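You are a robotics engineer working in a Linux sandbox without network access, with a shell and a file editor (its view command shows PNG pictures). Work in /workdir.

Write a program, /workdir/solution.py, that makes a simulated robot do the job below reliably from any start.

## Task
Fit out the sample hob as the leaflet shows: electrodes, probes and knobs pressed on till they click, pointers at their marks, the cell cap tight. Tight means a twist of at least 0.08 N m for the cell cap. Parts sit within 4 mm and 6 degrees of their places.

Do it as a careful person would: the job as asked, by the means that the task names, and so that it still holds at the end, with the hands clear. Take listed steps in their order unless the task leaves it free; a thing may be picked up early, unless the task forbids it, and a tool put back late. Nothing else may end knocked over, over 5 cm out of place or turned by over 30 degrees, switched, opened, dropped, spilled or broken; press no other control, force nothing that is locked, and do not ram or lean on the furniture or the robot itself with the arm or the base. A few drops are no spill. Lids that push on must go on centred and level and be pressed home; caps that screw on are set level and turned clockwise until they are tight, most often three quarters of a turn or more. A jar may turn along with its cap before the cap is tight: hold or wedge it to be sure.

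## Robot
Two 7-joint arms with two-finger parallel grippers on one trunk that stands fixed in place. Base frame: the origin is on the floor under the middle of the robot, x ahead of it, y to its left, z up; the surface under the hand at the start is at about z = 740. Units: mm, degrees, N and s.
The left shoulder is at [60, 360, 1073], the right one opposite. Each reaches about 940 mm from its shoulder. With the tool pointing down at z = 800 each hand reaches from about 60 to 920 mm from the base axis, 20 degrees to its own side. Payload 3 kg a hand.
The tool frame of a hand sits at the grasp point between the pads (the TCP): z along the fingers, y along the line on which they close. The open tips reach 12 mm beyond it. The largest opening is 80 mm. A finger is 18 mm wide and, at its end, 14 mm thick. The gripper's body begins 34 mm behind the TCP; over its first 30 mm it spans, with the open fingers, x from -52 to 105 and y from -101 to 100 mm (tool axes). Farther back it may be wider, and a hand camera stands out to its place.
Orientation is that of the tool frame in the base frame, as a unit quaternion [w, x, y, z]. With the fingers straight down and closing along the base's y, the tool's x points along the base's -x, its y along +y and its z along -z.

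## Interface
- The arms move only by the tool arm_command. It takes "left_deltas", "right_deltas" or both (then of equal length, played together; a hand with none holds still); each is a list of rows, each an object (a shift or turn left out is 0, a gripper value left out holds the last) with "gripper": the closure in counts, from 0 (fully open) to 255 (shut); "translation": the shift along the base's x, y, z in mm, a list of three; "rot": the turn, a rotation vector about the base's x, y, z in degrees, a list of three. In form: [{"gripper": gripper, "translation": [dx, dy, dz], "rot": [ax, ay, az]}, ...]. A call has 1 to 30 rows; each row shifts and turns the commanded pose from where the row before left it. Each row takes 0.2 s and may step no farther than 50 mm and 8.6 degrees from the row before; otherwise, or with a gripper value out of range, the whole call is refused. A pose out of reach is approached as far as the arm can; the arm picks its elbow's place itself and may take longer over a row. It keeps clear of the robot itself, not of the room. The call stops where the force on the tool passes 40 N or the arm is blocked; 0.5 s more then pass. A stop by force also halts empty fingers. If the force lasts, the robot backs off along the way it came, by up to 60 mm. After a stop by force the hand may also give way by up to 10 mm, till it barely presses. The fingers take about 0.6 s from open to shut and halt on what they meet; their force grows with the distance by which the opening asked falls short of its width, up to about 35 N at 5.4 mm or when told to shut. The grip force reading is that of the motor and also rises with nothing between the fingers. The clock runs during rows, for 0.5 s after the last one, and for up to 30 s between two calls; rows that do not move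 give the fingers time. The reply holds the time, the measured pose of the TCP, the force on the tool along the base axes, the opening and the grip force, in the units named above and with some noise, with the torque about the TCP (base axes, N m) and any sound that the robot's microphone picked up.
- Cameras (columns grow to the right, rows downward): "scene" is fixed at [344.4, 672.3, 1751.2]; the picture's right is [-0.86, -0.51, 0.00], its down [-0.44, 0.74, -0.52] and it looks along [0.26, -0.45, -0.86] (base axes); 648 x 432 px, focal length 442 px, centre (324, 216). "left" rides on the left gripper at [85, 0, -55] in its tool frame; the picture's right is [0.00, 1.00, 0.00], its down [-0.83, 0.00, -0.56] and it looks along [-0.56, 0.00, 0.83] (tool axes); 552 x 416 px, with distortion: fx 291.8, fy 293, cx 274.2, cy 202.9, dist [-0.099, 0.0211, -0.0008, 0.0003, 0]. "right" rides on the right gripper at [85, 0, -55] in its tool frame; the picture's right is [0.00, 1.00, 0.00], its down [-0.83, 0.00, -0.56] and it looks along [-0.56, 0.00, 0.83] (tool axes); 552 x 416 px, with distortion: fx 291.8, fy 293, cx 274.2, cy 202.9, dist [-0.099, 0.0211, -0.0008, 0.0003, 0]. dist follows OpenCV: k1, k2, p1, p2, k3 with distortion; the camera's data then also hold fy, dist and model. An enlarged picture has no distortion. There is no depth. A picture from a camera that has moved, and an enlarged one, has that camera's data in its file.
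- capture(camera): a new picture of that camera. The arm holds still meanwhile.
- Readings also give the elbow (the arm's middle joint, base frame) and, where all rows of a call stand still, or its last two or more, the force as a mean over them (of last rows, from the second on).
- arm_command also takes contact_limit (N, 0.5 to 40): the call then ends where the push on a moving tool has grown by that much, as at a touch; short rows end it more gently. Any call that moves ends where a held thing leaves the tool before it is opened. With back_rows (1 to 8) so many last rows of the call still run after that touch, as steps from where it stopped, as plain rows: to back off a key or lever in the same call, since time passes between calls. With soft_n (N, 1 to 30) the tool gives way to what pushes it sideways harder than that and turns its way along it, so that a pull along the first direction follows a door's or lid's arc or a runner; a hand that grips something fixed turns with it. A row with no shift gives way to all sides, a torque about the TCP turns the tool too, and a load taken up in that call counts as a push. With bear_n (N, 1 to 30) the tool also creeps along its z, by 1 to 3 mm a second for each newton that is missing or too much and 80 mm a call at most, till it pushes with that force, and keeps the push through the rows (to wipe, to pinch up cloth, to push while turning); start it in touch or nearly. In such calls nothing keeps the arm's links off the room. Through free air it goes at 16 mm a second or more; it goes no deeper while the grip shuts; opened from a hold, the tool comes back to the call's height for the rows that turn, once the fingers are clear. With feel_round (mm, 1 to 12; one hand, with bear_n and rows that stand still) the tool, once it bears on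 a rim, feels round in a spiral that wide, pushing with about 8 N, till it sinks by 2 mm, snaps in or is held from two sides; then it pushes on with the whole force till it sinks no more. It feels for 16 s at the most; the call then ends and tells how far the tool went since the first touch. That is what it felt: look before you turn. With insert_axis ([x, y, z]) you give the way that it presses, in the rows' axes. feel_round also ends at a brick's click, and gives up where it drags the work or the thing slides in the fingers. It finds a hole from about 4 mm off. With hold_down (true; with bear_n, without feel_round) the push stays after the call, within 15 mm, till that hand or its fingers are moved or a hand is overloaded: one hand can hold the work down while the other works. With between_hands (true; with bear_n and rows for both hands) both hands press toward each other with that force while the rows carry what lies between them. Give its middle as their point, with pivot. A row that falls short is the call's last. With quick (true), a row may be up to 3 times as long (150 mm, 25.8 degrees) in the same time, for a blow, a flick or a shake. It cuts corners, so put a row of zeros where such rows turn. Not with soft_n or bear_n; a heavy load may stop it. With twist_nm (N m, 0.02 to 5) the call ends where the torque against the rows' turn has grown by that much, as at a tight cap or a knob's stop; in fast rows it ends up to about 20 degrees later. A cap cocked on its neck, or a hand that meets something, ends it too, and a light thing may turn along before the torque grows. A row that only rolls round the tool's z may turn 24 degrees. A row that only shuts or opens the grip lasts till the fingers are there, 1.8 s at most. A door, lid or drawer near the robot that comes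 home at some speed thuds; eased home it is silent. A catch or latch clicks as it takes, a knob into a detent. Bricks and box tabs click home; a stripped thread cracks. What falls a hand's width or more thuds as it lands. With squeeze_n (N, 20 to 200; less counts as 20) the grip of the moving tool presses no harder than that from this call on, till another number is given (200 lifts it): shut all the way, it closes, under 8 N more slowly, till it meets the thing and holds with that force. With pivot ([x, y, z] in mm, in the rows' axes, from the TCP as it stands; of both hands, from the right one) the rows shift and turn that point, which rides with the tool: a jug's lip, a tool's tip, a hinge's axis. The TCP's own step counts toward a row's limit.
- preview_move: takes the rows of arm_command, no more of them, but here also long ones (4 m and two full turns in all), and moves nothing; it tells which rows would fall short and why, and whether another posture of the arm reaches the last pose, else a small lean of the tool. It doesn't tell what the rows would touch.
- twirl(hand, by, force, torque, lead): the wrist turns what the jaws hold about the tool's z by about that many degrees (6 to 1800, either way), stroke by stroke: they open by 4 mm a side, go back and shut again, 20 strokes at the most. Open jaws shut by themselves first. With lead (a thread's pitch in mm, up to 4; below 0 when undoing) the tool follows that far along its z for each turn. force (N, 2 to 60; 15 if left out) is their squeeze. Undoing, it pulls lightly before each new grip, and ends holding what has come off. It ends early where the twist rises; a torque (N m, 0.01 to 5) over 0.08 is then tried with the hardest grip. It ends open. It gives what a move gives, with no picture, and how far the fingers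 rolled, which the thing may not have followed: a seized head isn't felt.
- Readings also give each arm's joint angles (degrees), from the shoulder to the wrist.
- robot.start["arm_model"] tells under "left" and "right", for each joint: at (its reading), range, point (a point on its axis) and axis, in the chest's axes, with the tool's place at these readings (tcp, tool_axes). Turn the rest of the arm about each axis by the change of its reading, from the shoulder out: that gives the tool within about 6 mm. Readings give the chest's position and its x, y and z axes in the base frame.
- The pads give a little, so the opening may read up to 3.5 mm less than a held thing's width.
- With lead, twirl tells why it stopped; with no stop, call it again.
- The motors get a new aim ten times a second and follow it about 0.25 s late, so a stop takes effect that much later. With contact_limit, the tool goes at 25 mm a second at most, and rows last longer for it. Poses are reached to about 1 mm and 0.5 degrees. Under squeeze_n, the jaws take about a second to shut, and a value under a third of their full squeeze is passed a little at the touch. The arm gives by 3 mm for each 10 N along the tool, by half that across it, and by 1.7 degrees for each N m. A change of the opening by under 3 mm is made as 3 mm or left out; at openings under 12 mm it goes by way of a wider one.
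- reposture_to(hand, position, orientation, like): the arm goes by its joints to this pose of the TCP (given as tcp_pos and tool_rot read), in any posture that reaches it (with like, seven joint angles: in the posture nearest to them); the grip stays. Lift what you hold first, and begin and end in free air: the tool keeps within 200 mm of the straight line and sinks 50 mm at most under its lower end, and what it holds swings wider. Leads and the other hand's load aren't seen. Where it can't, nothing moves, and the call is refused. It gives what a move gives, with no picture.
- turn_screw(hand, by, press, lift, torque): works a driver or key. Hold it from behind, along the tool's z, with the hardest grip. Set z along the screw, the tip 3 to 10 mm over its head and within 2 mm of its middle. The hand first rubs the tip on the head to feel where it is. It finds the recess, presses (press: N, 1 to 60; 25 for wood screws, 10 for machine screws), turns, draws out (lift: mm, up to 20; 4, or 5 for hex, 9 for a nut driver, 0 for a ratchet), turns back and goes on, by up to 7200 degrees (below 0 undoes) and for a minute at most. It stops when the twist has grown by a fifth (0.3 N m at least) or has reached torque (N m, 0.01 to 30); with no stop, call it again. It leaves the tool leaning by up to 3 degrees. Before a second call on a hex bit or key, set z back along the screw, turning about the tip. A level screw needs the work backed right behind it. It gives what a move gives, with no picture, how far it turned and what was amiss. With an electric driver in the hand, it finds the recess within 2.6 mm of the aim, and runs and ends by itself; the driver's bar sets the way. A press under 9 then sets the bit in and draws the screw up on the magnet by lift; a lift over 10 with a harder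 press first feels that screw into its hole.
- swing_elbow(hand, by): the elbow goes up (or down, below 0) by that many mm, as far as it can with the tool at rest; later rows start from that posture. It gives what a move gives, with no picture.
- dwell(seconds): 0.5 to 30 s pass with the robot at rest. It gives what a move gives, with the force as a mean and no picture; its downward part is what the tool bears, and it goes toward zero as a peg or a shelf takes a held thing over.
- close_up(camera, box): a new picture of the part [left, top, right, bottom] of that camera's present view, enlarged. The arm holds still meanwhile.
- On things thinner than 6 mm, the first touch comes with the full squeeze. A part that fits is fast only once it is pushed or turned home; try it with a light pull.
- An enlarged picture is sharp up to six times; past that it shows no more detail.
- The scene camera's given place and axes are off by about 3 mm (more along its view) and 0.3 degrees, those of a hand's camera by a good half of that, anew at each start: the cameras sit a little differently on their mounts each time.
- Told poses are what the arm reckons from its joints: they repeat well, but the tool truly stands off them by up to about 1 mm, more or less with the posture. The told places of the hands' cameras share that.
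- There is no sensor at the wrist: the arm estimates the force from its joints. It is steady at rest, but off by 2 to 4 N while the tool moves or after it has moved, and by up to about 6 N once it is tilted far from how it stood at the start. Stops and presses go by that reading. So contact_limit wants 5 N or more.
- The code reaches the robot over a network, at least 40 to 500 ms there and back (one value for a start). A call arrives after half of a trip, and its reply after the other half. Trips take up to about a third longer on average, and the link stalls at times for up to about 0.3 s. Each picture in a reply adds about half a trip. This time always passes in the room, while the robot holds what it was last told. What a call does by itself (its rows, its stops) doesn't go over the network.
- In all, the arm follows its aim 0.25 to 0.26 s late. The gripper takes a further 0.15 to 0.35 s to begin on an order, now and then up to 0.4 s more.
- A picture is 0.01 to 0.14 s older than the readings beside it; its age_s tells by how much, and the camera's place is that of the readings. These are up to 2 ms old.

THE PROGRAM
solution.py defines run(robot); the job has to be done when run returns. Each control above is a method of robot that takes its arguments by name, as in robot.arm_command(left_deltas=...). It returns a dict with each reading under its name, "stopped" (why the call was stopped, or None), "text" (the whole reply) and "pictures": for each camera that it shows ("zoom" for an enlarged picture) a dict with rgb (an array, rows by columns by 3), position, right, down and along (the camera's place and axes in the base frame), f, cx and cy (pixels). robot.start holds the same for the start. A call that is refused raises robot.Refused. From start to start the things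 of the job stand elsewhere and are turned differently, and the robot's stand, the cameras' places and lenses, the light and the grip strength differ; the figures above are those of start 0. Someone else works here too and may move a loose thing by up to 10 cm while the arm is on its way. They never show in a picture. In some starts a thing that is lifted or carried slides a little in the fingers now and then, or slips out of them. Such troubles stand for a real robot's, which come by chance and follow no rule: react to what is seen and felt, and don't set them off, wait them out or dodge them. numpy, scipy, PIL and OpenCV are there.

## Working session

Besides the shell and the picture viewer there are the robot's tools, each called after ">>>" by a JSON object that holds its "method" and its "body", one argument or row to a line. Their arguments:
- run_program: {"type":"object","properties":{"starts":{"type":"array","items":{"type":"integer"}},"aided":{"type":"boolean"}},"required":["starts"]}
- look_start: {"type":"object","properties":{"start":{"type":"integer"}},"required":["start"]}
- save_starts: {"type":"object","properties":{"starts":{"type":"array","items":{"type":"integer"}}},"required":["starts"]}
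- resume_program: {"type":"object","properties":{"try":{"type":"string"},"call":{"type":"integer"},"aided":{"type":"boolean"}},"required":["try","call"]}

Start 0 reads:
time_s: 0.0
left_tcp_pos: [441.7, 315.6, 1034.8]
left_tool_rot: [0.0, 0.0, 1.0, 0.0]
left_wrist_force: [0.0, 0.0, 0.0]
left_torque: [0.0, 0.0, 0.0]
left_opening: 80.0
left_gripper_force: 0.0
left_joint angles: [3.6, -26.4, 2.9, 151.1, 1.6, 55.2, 5.3]
left_elbow: [-6.9, 360.0, 1393.1]
right_tcp_pos: [678.5, -162.3, 1071.6]
right_tool_rot: [0.0, 0.002, 1.0, 0.0]
right_wrist_force: [0.0, 0.0, 0.0]
right_torque: [0.0, 0.0, 0.0]
right_opening: 80.0
right_gripper_force: 0.1
right_joint angles: [13.6, 17.8, 4.8, 94.6, -1.6, 67.7, 18.9]
right_elbow: [228.1, -311.9, 1348.8]
chest position: [0.0, -0.0, 1072.9]
chest axes: [[1.0, -0.0002, 0.0], [0.0002, 1.0, 0.0], [0.0, 0.0, 1.0]]
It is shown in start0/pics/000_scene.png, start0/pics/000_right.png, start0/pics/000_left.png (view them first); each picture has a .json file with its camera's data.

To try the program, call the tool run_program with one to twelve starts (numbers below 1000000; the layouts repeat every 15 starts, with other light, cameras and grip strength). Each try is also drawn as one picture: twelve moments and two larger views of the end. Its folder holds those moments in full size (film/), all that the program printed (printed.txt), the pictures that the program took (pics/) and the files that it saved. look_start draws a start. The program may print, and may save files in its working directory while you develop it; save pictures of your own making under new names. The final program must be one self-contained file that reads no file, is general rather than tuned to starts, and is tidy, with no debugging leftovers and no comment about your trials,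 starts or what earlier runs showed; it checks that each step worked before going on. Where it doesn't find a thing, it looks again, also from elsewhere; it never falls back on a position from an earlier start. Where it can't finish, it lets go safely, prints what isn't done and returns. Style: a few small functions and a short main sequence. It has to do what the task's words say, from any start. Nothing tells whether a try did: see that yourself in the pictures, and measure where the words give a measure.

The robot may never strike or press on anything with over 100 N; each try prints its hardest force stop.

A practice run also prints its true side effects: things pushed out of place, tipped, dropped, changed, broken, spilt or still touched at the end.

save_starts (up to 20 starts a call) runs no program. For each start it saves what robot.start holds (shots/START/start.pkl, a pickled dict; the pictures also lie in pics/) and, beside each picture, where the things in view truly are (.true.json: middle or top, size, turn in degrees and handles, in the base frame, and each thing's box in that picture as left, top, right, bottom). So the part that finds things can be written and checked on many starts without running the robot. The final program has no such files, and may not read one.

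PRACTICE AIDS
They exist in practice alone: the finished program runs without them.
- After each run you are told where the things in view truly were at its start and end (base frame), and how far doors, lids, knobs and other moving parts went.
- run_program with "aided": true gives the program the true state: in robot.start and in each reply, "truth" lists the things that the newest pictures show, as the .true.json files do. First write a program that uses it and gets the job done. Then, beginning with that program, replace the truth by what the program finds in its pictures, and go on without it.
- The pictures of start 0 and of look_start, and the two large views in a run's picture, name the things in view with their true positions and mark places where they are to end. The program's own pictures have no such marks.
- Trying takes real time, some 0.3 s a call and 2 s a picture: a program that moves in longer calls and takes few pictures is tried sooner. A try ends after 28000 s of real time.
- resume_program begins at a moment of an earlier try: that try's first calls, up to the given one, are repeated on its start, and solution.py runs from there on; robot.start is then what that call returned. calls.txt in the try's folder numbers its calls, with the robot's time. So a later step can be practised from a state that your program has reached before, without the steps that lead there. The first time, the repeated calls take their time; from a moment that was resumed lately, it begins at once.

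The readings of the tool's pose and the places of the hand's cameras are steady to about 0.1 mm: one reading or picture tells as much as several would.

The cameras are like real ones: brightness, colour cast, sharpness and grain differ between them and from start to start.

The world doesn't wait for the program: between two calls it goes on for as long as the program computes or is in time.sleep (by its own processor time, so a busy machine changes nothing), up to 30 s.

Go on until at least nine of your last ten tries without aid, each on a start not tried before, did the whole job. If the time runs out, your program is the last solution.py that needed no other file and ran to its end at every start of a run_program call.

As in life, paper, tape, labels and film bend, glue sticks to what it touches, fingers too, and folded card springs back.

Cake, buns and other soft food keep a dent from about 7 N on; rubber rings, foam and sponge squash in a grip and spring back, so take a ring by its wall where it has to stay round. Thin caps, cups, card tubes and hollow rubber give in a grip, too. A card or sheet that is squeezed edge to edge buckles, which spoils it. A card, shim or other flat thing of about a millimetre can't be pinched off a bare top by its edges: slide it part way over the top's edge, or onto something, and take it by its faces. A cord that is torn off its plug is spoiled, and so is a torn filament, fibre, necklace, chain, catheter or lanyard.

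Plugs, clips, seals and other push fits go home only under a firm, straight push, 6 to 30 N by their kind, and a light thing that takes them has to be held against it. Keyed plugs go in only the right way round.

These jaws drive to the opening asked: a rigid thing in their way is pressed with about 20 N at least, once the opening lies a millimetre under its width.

```bash
cd /workdir; ls -laR . | head -50; cat start0/pics/*.json; nproc; free -g; python3 -c "import cv2, scipy, numpy; print(cv2.__version__, scipy.__version__, numpy.__version__)"
```

```text
.:
total 16
drwxr-xr-x  4 agent agent 4096 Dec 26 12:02 .
drwxr-xr-x 22 root  root  4096 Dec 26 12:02 ..
drwxr-xr-x  2 agent agent 4096 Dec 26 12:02 pics
drwxr-xr-x  3 agent agent 4096 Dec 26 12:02 start0

./pics:
total 8
drwxr-xr-x 2 agent agent 4096 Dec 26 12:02 .
drwxr-xr-x 4 agent agent 4096 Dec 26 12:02 ..

./start0:
total 12
drwxr-xr-x 3 agent agent 4096 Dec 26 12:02 .
drwxr-xr-x 4 agent agent 4096 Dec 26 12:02 ..
drwxr-xr-x 2 agent agent 4096 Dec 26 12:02 pics

./start0/pics:
total 1004
drwxr-xr-x 2 agent agent   4096 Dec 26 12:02 .
drwxr-xr-x 3 agent agent   4096 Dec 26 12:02 ..
-rw-r--r-- 1 agent agent    273 Jan  1  1970 000_left.json
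-rw-r--r-- 1 agent agent 318760 Jan  1  1970 000_left.png
-rw-r--r-- 1 agent agent    274 Jan  1  1970 000_right.json
-rw-r--r-- 1 agent agent 289875 Jan  1  1970 000_right.png
-rw-r--r-- 1 agent agent    195 Jan  1  1970 000_scene.json
-rw-r--r-- 1 agent agent 394635 Jan  1  1970 000_scene.png
{"position": [356.6, 315.7, 1089.9], "right": [0.0018, 1.0, -0.0006], "down": [0.8263, -0.0012, 0.5632], "along": [0.5632, -0.0016, -0.8263], "f": 291.8, "cx": 274.2, "cy": 202.9, "fy": 293.0, "dist": [-0.099, 0.0211, -0.0008, 0.0003, 0], "model": "radial", "age_s": 0.044}{"position": [594.5, -163.5, 1127.0], "right": [0.0041, 1.0, -0.0001], "down": [0.8269, -0.0033, 0.5625], "along": [0.5625, -0.0024, -0.8269], "f": 291.8, "cx": 274.2, "cy": 202.9, "fy": 293.0, "dist": [-0.099, 0.0211, -0.0008, 0.0003, 0], "model": "radial", "age_s": 0.032}{"position": [344.4, 672.3, 1751.2], "right": [-0.8596, -0.5109, 0.0], "down": [-0.437, 0.7352, -0.5183], "along": [0.2648, -0.4455, -0.8552], "f": 441.8, "cx": 324.0, "cy": 216.0, "age_s": 0.08}2
               total        used        free      shared  buff/cache   available
Mem:               3           0           3           0           0           3
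Swap:              0           0           0
4.12.0 1.16.1 2.3.5
```

View /workdir/start0/pics/000_scene.png

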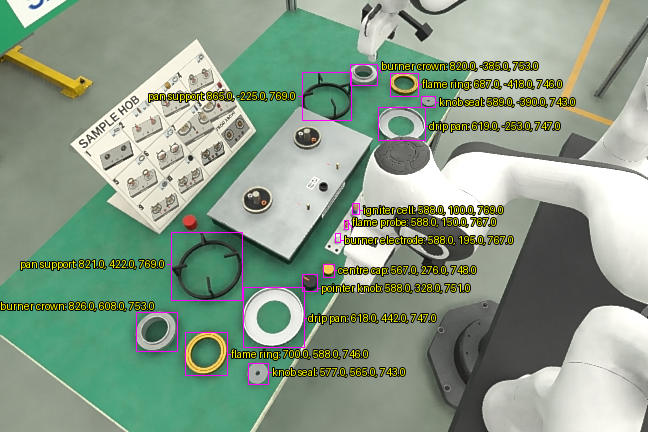

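View /workdir/start0/pics/000_right.png

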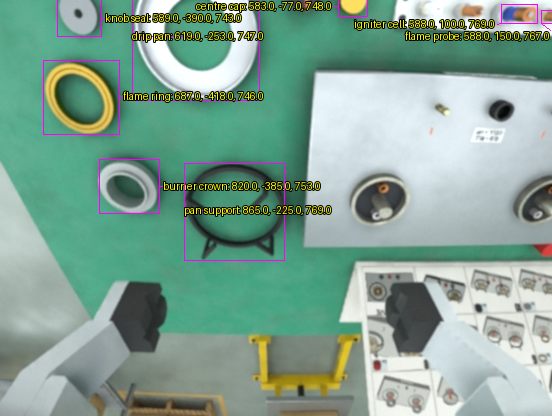

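View /workdir/start0/pics/000_left.png

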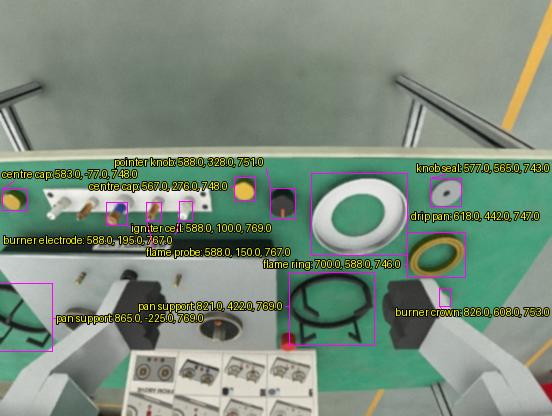

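>>> {"method": "save_starts", "body": {
  "starts": [0,1,2,3,4,5,6,7,8,9,10,11,12,13,14]
}}

```text
shots/0: start.pkl, pics/000_scene.true.json, pics/000_right.true.json, pics/000_left.true.json
shots/1: start.pkl, pics/000_scene.true.json, pics/000_right.true.json, pics/000_left.true.json
shots/2: start.pkl, pics/000_scene.true.json, pics/000_right.true.json, pics/000_left.true.json
shots/3: start.pkl, pics/000_scene.true.json, pics/000_right.true.json, pics/000_left.true.json
shots/4: start.pkl, pics/000_scene.true.json, pics/000_right.true.json, pics/000_left.true.json
shots/5: start.pkl, pics/000_scene.true.json, pics/000_right.true.json, pics/000_left.true.json
shots/6: start.pkl, pics/000_scene.true.json, pics/000_right.true.json, pics/000_left.true.json
shots/7: start.pkl, pics/000_scene.true.json, pics/000_right.true.json, pics/000_left.true.json
shots/8: start.pkl, pics/000_scene.true.json, pics/000_right.true.json, pics/000_left.true.json
shots/9: start.pkl, pics/000_scene.true.json, pics/000_right.true.json, pics/000_left.true.json
shots/10: start.pkl, pics/000_scene.true.json, pics/000_right.true.json, pics/000_left.true.json
shots/11: start.pkl, pics/000_scene.true.json, pics/000_right.true.json, pics/000_left.true.json
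shots/12: start.pkl, pics/000_scene.true.json, pics/000_right.true.json, pics/000_left.true.json
shots/13: start.pkl, pics/000_scene.true.json, pics/000_right.true.json, pics/000_left.true.json
shots/14: start.pkl, pics/000_scene.true.json, pics/000_right.true.json, pics/000_left.true.json
```

```bash
cd /workdir; cat > solution.py <<'E'
import numpy as np, pickle
def run(robot):
    s=robot.start
    for k,v in s.items():
        if k not in('pictures',): print(k,v)
    r=robot.close_up(camera='scene',box=[60,30,270,240])
    print(r.keys()); print(r['text'])
    for b in ([90,100,170,180],[130,60,210,140],[170,40,250,120],[110,150,190,230],[150,110,230,190],[190,90,270,170]):
        robot.close_up(camera='scene',box=b)
    robot.close_up(camera='scene',box=[200,100,380,270])
E
```

```text
(no output)
```

>>> {"method": "run_program", "body": {
  "starts": [0],
  "aided": true
}}

```text
start 0: the program ran to its end; ended at 4 s after 8 calls; force stops 0; side effects: none; picture: runs/002_start0/film.png
truly, at the start (base frame, mm): drip pan middle [618.0, 442.0, 747.0], turned -95.0 degrees; burner crown middle [826.0, 608.0, 753.0], turned -99.0 degrees; flame ring middle [700.0, 588.0, 746.0], turned -80.0 degrees; centre cap middle [567.0, 276.0, 748.0], turned -73.0 degrees; pan support middle [821.0, 422.0, 769.0], turned -89.0 degrees; knob seal middle [577.0, 565.0, 743.0], turned -80.0 degrees; drip pan middle [619.0, -253.0, 747.0], turned -89.0 degrees; burner crown middle [820.0, -385.0, 753.0], turned -118.0 degrees; flame ring middle [687.0, -418.0, 746.0], turned -102.0 degrees; centre cap middle [583.0, -77.0, 748.0], turned -71.0 degrees; pan support middle [865.0, -225.0, 769.0], turned -86.0 degrees; knob seal middle [589.0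, -390.0, 743.0], turned -106.0 degrees; igniter cell middle [588.0, 100.0, 769.0], turned -90.0 degrees; burner electrode middle [588.0, 195.0, 767.0], turned -90.0 degrees; flame probe middle [588.0, 150.0, 767.0], turned -90.0 degrees; pointer knob middle [588.0, 328.0, 751.0], turned -90.0 degrees
truly, at the end (base frame, mm): drip pan middle [618.0, 442.0, 747.0], turned -95.0 degrees; burner crown middle [826.0, 608.0, 753.0], turned -99.0 degrees; flame ring middle [700.0, 588.0, 746.0], turned -80.0 degrees; centre cap middle [567.0, 276.0, 748.0], turned -73.0 degrees; pan support middle [821.0, 422.0, 769.0], turned -89.0 degrees; knob seal middle [577.0, 565.0, 743.0], turned -80.0 degrees; drip pan middle [619.0, -253.0, 747.0], turned -89.0 degrees; burner crown middle [820.0, -385.0, 753.0], turned -118.0 degrees; flame ring middle [687.0, -418.0, 746.0], turned -102.0 degrees; centre cap middle [583.0, -77.0, 748.0], turned -71.0 degrees; pan support middle [865.0, -225.0, 769.0], turned -86.0 degrees; knob seal middle [589.0, -390.0, 743.0], turned -106.0 degrees; igniter cell middle [588.0, 100.0, 769.0], turned -90.0 degrees; burner electrode middle [588.0, 195.0, 767.0], turned -90.0 degrees; flame probe middle [588.0, 150.0, 767.0], turned -90.0 degrees; pointer knob middle [588.0, 328.0, 751.0], turned -90.0 degrees
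0, 16.0], 'yaw': -71.0, 'tilt': 0, 'foot_top_z': [740.0, 756.0]}, {'name': 'pan support', 'centre': [865.0, -225.0, 769.0], 'size': [156.0, 156.0, 58.0], 'yaw': -86.0, 'tilt': 0, 'foot_top_z': [740.0, 798.0]}, {'name': 'knob seal', 'centre': [589.0, -390.0, 743.0], 'size': [44.0, 44.0, 6.0], 'yaw': -106.0, 'tilt': 0, 'foot_top_z': [740.0, 746.0]}, {'name': 'igniter cell', 'centre': [588.0, 100.0, 769.0], 'size': [14.0, 14.0, 50.0], 'yaw': -90.0, 'tilt': 0, 'foot_top_z': [744.0, 794.0]}, {'name': 'burner electrode', 'centre': [588.0, 195.0, 767.0], 'size': [11.0, 11.0, 43.0], 'yaw': -90.0, 'tilt': 0, 'foot_top_z': [746.0, 789.0]}, {'name': 'flame probe', 'centre': [588.0, 150.0, 767.0], 'size': [11.0, 11.0, 43.0], 'yaw': -90.0, 'tilt': 0, 'foot_top_z': [746.0, 789.0]}, {'name': 'pointer knob', 'centre': [588.0, 328.0, 751.0], 'size': [36.0, 36.0, 23.0], 'yaw': -90.0, 'tilt': 0, 'foot_top_z': [740.0, 763.0]}]
arm_model {'left': {'at': [3.62, -26.43, 2.94, 151.13, 1.59, 55.24, 5.32], 'range': [[-164.0, 164.0], [-99.0, 99.0], [-164.0, 164.0], [6.0, 174.0], [-164.0, 164.0], [-33.0, 179.0], [-209.0, 119.0]], 'point': [[60.0, 360.0, 0.0], [60.0, 360.0, 0.0], [-80.4, 368.9, 283.0], [-7.0, 360.0, 319.6], [353.8, 323.9, 168.7], [353.8, 323.9, 168.7], [441.5, 315.7, 61.8]], 'axis': [[0.0, 0.0, -1.0], [0.0632, 0.998, 0.0], [0.4442, -0.0281, -0.8955], [0.109, 0.9938, 0.0229], [-0.8184, 0.0767, 0.5695], [0.0933, 0.9956, 0.0], [-0.0007, 0.0, 1.0]], 'slides': [False, False, False, False, False, False, False], 'tcp': [441.5, 315.7, -38.2], 'tool_axes': [[-1.0, 0.0005, -0.0007], [0.0005, 1.0, 0.0], [0.0007, 0.0, -1.0]]}, 'right': {'at': [13.58, 17.82, 4.76, 94.61, -1.55, 67.66, 18.87], 'range': [[-164.0, 164.0], [-99.0, 99.0], [-164.0, 164.0], [6.0, 174.0], [-164.0, 164.0], [-33.0, 179.0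], [-209.0, 119.0]], 'point': [[60.0, -360.0, 0.0], [60.0, -360.0, 0.0], [154.0, -337.3, 300.8], [228.5, -312.3, 275.7], [595.3, -190.4, 205.8], [595.3, -190.4, 205.8], [678.6, -162.2, 98.8]], 'axis': [[0.0, 0.0, 1.0], [-0.2349, 0.972, 0.0], [0.2975, 0.0719, 0.952], [-0.3108, 0.9501, 0.0254], [0.8759, 0.2967, -0.3805], [-0.3207, 0.9472, 0.0003], [-0.0004, 0.0002, -1.0]], 'slides': [False, False, False, False, False, False, False], 'tcp': [678.5, -162.1, -1.2], 'tool_axes': [[-1.0, 0.0028, 0.0004], [0.0028, 1.0, 0.0002], [-0.0004, 0.0002, -1.0]]}}
dict_keys(['stopped', 'text', '2.06 times; it has an f, cx and cy of its own', 'truth', 'pictures'])
2.06 times; it has an f, cx and cy of its own
```

```bash
cd /workdir; ls -R runs/002_start0; cat runs/002_start0/printed.txt | cut -c1-5000; cat shots/0/pics/000_scene.true.json
```

```text
runs/002_start0:
calls.txt
film
film.png
pics
printed.txt
solution.py

runs/002_start0/film:
00_0s.png
01_0s.png
02_0s.png
03_0s.png
04_0s.png
05_0s.png
06_4s.png
07_4s.png
08_4s.png
09_4s.png
10_4s.png
11_4s.png

runs/002_start0/pics:
000_left.json
000_left.png
000_right.json
000_right.png
000_scene.json
000_scene.png
001_zoom.json
001_zoom.png
002_zoom.json
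002_zoom.png
003_zoom.json
003_zoom.png
004_zoom.json
004_zoom.png
005_zoom.json
005_zoom.png
006_zoom.json
006_zoom.png
007_zoom.json
007_zoom.png
008_zoom.json
008_zoom.png
stopped None
text time_s: 0.0
left_tcp_pos: [441.7, 315.6, 1034.8]
left_tool_rot: [0.0, 0.0, 1.0, 0.0]
left_wrist_force: [0.0, 0.0, 0.0]
left_torque: [0.0, 0.0, 0.0]
left_opening: 80.0
left_gripper_force: 0.0
left_joint angles: [3.6, -26.4, 2.9, 151.1, 1.6, 55.2, 5.3]
left_elbow: [-6.9, 360.0, 1393.1]
right_tcp_pos: [678.5, -162.3, 1071.6]
right_tool_rot: [0.0, 0.002, 1.0, 0.0]
right_wrist_force: [0.0, 0.0, 0.0]
right_torque: [0.0, 0.0, 0.0]
right_opening: 80.0
right_gripper_force: 0.1
right_joint angles: [13.6, 17.8, 4.8, 94.6, -1.6, 67.7, 18.9]
right_elbow: [228.1, -311.9, 1348.8]
chest position: [0.0, -0.0, 1072.9]
chest axes: [[1.0, -0.0002, 0.0], [0.0002, 1.0, 0.0], [0.0, 0.0, 1.0]]
time_s 0.0
left_tcp_pos [441.7, 315.6, 1034.8]
left_tool_rot [0.0, 0.0, 1.0, 0.0]
left_wrist_force [0.0, 0.0, 0.0]
left_torque [0.0, 0.0, 0.0]
left_opening 80.0
left_gripper_force 0.0
left_joint angles [3.6, -26.4, 2.9, 151.1, 1.6, 55.2, 5.3]
left_elbow [-6.9, 360.0, 1393.1]
right_tcp_pos [678.5, -162.3, 1071.6]
right_tool_rot [0.0, 0.002, 1.0, 0.0]
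right_wrist_force [0.0, 0.0, 0.0]
right_torque [0.0, 0.0, 0.0]
right_opening 80.0
right_gripper_force 0.1
right_joint angles [13.6, 17.8, 4.8, 94.6, -1.6, 67.7, 18.9]
right_elbow [228.1, -311.9, 1348.8]
chest position [0.0, -0.0, 1072.9]
chest axes [[1.0, -0.0002, 0.0], [0.0002, 1.0, 0.0], [0.0, 0.0, 1.0]]
truth [{'name': 'drip pan', 'centre': [618.0, 442.0, 747.0], 'size': [140.0, 140.0, 14.0], 'yaw': -95.0, 'tilt': 0, 'foot_top_z': [740.0, 754.0]}, {'name': 'burner crown', 'centre': [826.0, 608.0, 753.0], 'size': [88.0, 86.0, 26.0], 'yaw': -99.0, 'tilt': 0, 'foot_top_z': [740.0, 766.0]}, {'name': 'flame ring', 'centre': [700.0, 588.0, 746.0], 'size': [90.0, 88.0, 13.0], 'yaw': -80.0, 'tilt': 0, 'foot_top_z': [740.0, 753.0]}, {'name': 'centre cap', 'centre': [567.0, 276.0, 748.0], 'size': [28.0, 28.0, 16.0], 'yaw': -73.0, 'tilt': 0, 'foot_top_z': [740.0, 756.0]}, {'name': 'pan support', 'centre': [821.0, 422.0, 769.0], 'size': [156.0, 156.0, 58.0], 'yaw': -89.0, 'tilt': 0, 'foot_top_z': [740.0, 798.0]}, {'name': 'knob seal', 'centre': [577.0, 565.0, 743.0], 'size': [44.0, 44.0, 6.0], 'yaw': -80.0, 'tilt': 0, 'foot_top_z': [740.0, 746.0]}, {'name': 'drip pan', 'centre': [619.0, -253.0, 747.0], 'size': [140.0, 140.0, 14.0], 'yaw': -89.0, 'tilt': 0, 'foot_top_z': [740.0, 754.0]}, {'name': 'burner crown', 'centre': [820.0, -385.0, 753.0], 'size': [88.0, 86.0, 26.0], 'yaw': -118.0, 'tilt': 0, 'foot_top_z': [740.0, 766.0]}, {'name': 'flame ring', 'centre': [687.0, -418.0, 746.0], 'size': [90.0, 88.0, 13.0], 'yaw': -102.0, 'tilt': 0, 'foot_top_z': [740.0, 753.0]}, {'name': 'centre cap', 'centre': [583.0, -77.0, 748.0], 'size': [28.0, 28.0, 16.0], 'yaw': -71.0, 'tilt': 0, 'foot_top_z': [740.0, 756.0]}, {'name': 'pan support', 'centre': [865.0, -225.0, 769.0], 'size': [156.0, 156.0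, 58.0], 'yaw': -86.0, 'tilt': 0, 'foot_top_z': [740.0, 798.0]}, {'name': 'knob seal', 'centre': [589.0, -390.0, 743.0], 'size': [44.0, 44.0, 6.0], 'yaw': -106.0, 'tilt': 0, 'foot_top_z': [740.0, 746.0]}, {'name': 'igniter cell', 'centre': [588.0, 100.0, 769.0], 'size': [14.0, 14.0, 50.0], 'yaw': -90.0, 'tilt': 0, 'foot_top_z': [744.0, 794.0]}, {'name': 'burner electrode', 'centre': [588.0, 195.0, 767.0], 'size': [11.0, 11.0, 43.0], 'yaw': -90.0, 'tilt': 0, 'foot_top_z': [746.0, 789.0]}, {'name': 'flame probe', 'centre': [588.0, 150.0, 767.0], 'size': [11.0, 11.0, 43.0], 'yaw': -90.0, 'tilt': 0, 'foot_top_z': [746.0, 789.0]}, {'name': 'pointer knob', 'centre': [588.0, 328.0, 751.0], 'size': [36.0, 36.0, 23.0], 'yaw': -90.0, 'tilt': 0, 'foot_top_z': [740.0, 763.0]}]
arm_model {'left': {'at': [3.62, -26.43, 2.94, 151.13, 1.59, 55.24, 5.32], 'range': [[-164.0, 164.0], [-99.0, 99.0], [-164.0, 164.0], [6.0, 174.0], [-164.0, 164.0], [-33.0, 179.0], [-209.0, 119.0]], 'point': [[60.0, 360.0, 0.0], [60.0, 360.0, 0.0], [-80.4, 368.9, 283.0], [-7.0, 360.0, 319.6], [353.8, 323.9, 168.7], [353.8, 323.9, 168.7], [441.5, 315.7, 61.8]], 'axis': [[0.0, 0.0, -1.0], [0.0632, 0.998, 0.0], [0.4442, -0.0281, -0.8955], [0.109, 0.9938, 0.0229], [-0.8184, 0.0767, 0.5695], [0.0933, 0.9956, 0.0], [-0.0007, 0.0, 1.0]], 'slides': [False, False, False, False, False, False, False], 'tcp': [441.5, 315.7, -38.2], 'tool_axes': [[-1.0, 0.0005, -0.0007], [0.0005, 1.0, 0.0], [0.0007, 0.0, -1.0]]}, 'right': {'at': [13.58, 17.82, 4.76, 94.61, -1.55, 67.66, 18.87], 'range': [[-164.0, 164.0], [-99.0, 99.0], [-164.0, 164.0], [6.0, 174.0], [-164.0, 164.0], [-33.0, 179.0], [-209.0, 119.0]], 'point': [[60.0, -360.0, 0.0], [60.0, -360.0, 0.0], [154.0, -337.3, 300.8], [228.5, -312.3, 275.7], [595.3, -190.4, 205.8], [595.3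, -190.4, 205.8], [678.6, -162.2, 98.8]], 'axis': [[0.0, 0.0, 1.0], [-0.2349, 0.972, 0.0], [0.2975, 0.0719, 0.952], [-0.3108, 0.9501, 0.0254], [0.8759, 0.2967, -0.3805], [-0.3207, 0.9472, 0.0003], [-0.0004, 0.0002, -1.0]], 'slides': [False, False, False, False, False, False, False], 'tcp': [678.5, -162.1, -1.2], 'tool_axes': [[-1.0, 0.0028, 0.0004], [0.0028, 1.0, 0.0002], [-0.0004, 0.0002, -1.0]]}}
dict_keys(['stopped', 'text', '2.06 times; it has an f, cx and cy of its own', 'truth', 'pictures'])
2.06 times; it has an f, cx and cy of its own
{"time_s": 0.0, "things": [{"name": "drip pan", "centre": [618.0, 442.0, 747.0], "size": [140.0, 140.0, 14.0], "yaw": -95.0, "tilt": 0, "foot_top_z": [740.0, 754.0], "box": [243, 287, 304, 347]}, {"name": "burner crown", "centre": [826.0, 608.0, 753.0], "size": [88.0, 86.0, 26.0], "yaw": -99.0, "tilt": 0, "foot_top_z": [740.0, 766.0], "box": [136, 312, 177, 351]}, {"name": "flame ring", "centre": [700.0, 588.0, 746.0], "size": [90.0, 88.0, 13.0], "yaw": -80.0, "tilt": 0, "foot_top_z": [740.0, 753.0], "box": [185, 332, 227, 375]}, {"name": "centre cap", "centre": [567.0, 276.0, 748.0], "size": [28.0, 28.0, 16.0], "yaw": -73.0, "tilt": 0, "foot_top_z": [740.0, 756.0], "box": [323, 264, 334, 277]}, {"name": "pan support", "centre": [821.0, 422.0, 769.0], "size": [156.0, 156.0, 58.0], "yaw": -89.0, "tilt": 0, "foot_top_z": [740.0, 798.0], "box": [171, 232, 242, 300]}, {"name": "knob seal", "centre": [577.0, 565.0, 743.0], "size": [44.0, 44.0, 6.0], "yaw": -80.0, "tilt": 0, "foot_top_z": [740.0, 746.0], "box": [248, 363, 268, 384]}, {"name": "drip pan", "centre": [619.0, -253.0, 747.0], "size": [140.0, 140.0, 14.0], "yaw": -89.0, "tilt": 0, "foot_top_z": [740.0, 754.0], "box": [378, 107, 425, 140]}, {"name": "burner crown", "centre": [820.0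, -385.0, 753.0], "size": [88.0, 86.0, 26.0], "yaw": -118.0, "tilt": 0, "foot_top_z": [740.0, 766.0], "box": [350, 64, 377, 85]}, {"name": "flame ring", "centre": [687.0, -418.0, 746.0], "size": [90.0, 88.0, 13.0], "yaw": -102.0, "tilt": 0, "foot_top_z": [740.0, 753.0], "box": [390, 73, 418, 96]}, {"name": "centre cap", "centre": [583.0, -77.0, 748.0], "size": [28.0, 28.0, 16.0], "yaw": -71.0, "tilt": 0, "foot_top_z": [740.0, 756.0]}, {"name": "pan support", "centre": [865.0, -225.0, 769.0], "size": [156.0, 156.0, 58.0], "yaw": -86.0, "tilt": 0, "foot_top_z": [740.0, 798.0], "box": [302, 72, 351, 120]}, {"name": "knob seal", "centre": [589.0, -390.0, 743.0], "size": [44.0, 44.0, 6.0], "yaw": -106.0, "tilt": 0, "foot_top_z": [740.0, 746.0], "box": [421, 96, 435, 107]}, {"name": "igniter cell", "centre": [588.0, 100.0, 769.0], "size": [14.0, 14.0, 50.0], "yaw": -90.0, "tilt": 0, "foot_top_z": [744.0, 794.0], "box": [352, 203, 359, 214]}, {"name": "burner electrode", "centre": [588.0, 195.0, 767.0], "size": [11.0, 11.0, 43.0], "yaw": -90.0, "tilt": 0, "foot_top_z": [746.0, 789.0], "box": [335, 233, 340, 242]}, {"name": "flame probe", "centre": [588.0, 150.0, 767.0], "size": [11.0, 11.0, 43.0], "yaw": -90.0, "tilt": 0, "foot_top_z": [746.0, 789.0], "box": [344, 220, 348, 229]}, {"name": "pointer knob", "centre": [588.0, 328.0, 751.0], "size": [36.0, 36.0, 23.0], "yaw": -90.0, "tilt": 0, "foot_top_z": [740.0, 763.0], "box": [302, 274, 317, 291]}]}
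```

View /workdir/runs/002_start0/film.png

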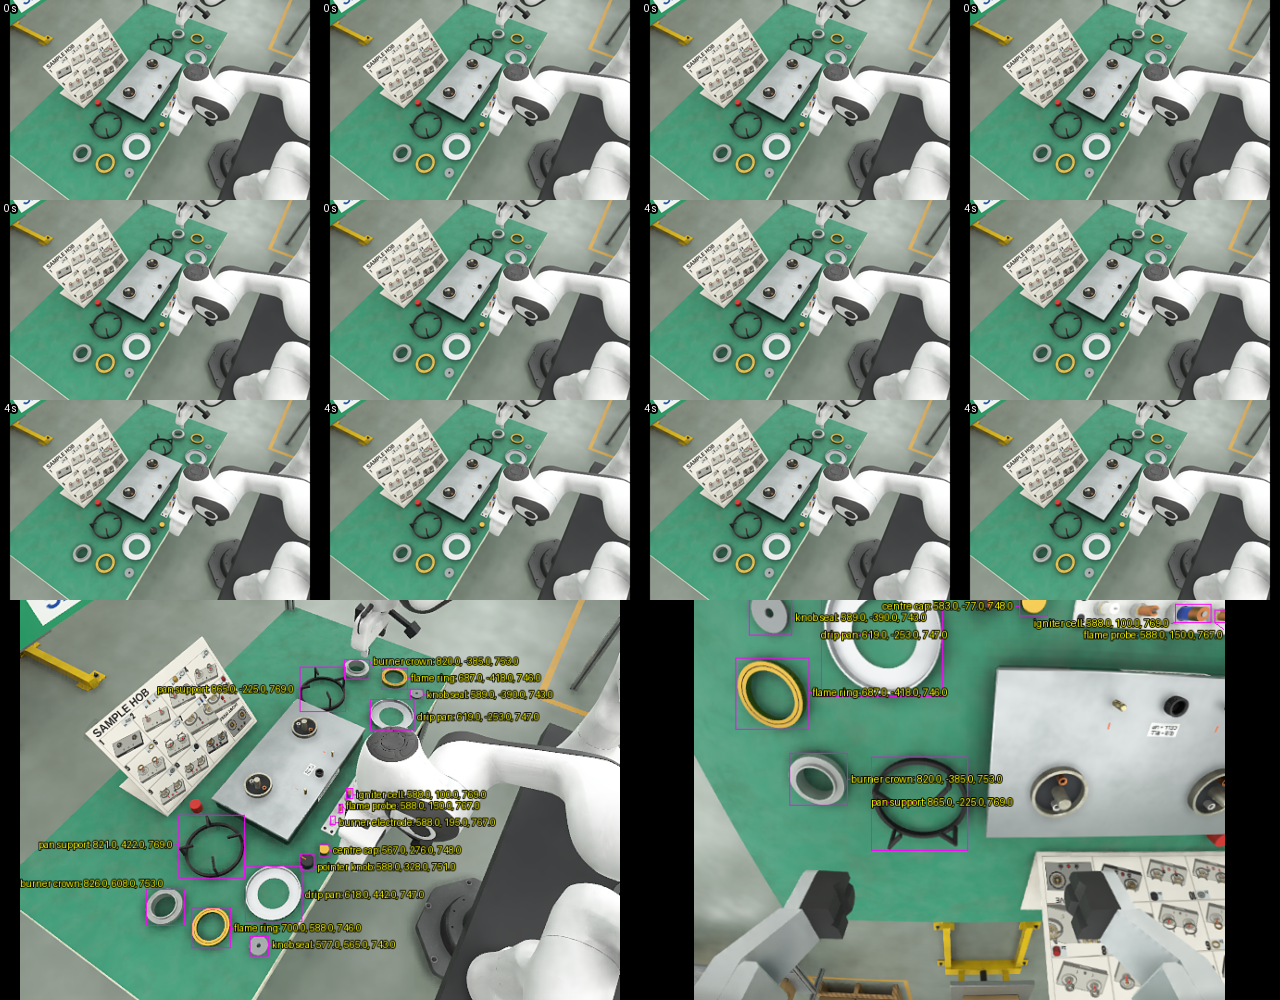

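View /workdir/runs/002_start0/pics/001_zoom.png

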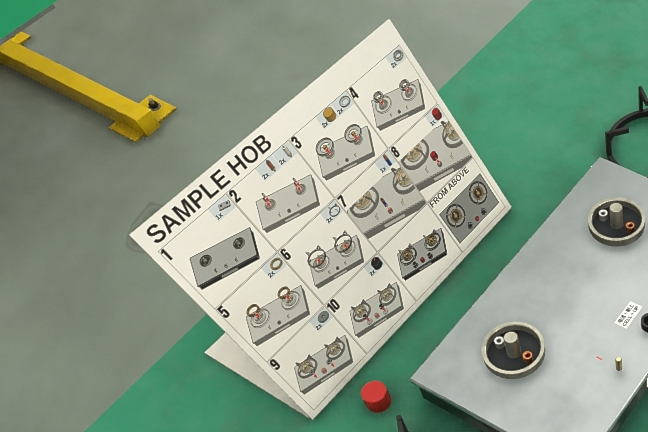

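View /workdir/runs/002_start0/pics/008_zoom.png

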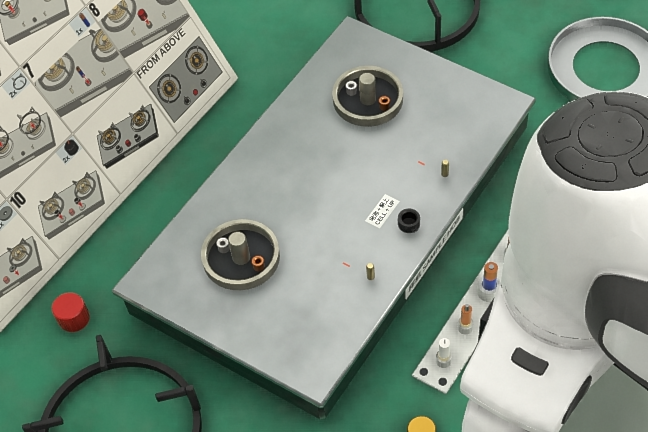

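```bash
cd /workdir; cat > montage.py <<'E'
import sys, cv2, numpy as np
def montage(files,cols,out,scale=1.0):
    ims=[cv2.imread(f) if isinstance(f,str) else f for f in files]
    ims=[cv2.resize(i,None,fx=scale,fy=scale,interpolation=cv2.INTER_AREA if scale<1 else cv2.INTER_CUBIC) for i in ims]
    h=max(i.shape[0] for i in ims);w=max(i.shape[1] for i in ims)
    rows=(len(ims)+cols-1)//cols
    M=np.zeros((rows*h,cols*w,3),np.uint8)
    for k,i in enumerate(ims):
        M[k//cols*h:k//cols*h+i.shape[0],k%cols*w:k%cols*w+i.shape[1]]=i
    cv2.imwrite(out,M)
if __name__=='__main__':
    montage(sys.argv[4:],int(sys.argv[2]),sys.argv[1],float(sys.argv[3]))
E
python3 montage.py m.png 4 0.7 $(for i in $(seq 0 14); do echo shots/$i/pics/000_scene.png; done); cat runs/002_start0/pics/001_zoom.json; cat runs/002_start0/calls.txt; file runs/002_start0/pics/*.png
```

```text
{"position": [344.4, 672.3, 1751.2], "right": [-0.8596, -0.5109, 0.0], "down": [-0.437, 0.7352, -0.5183], "along": [0.2648, -0.4455, -0.8552], "f": 908.9, "cx": 651.1, "cy": 382.6, "age_s": 0.05}1 0.2 s close_up
2 0.6 s close_up
3 1.1 s close_up
4 1.6 s close_up
5 2.1 s close_up
6 2.5 s close_up
7 3.0 s close_up
8 3.5 s close_upbash: file: command not found
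```

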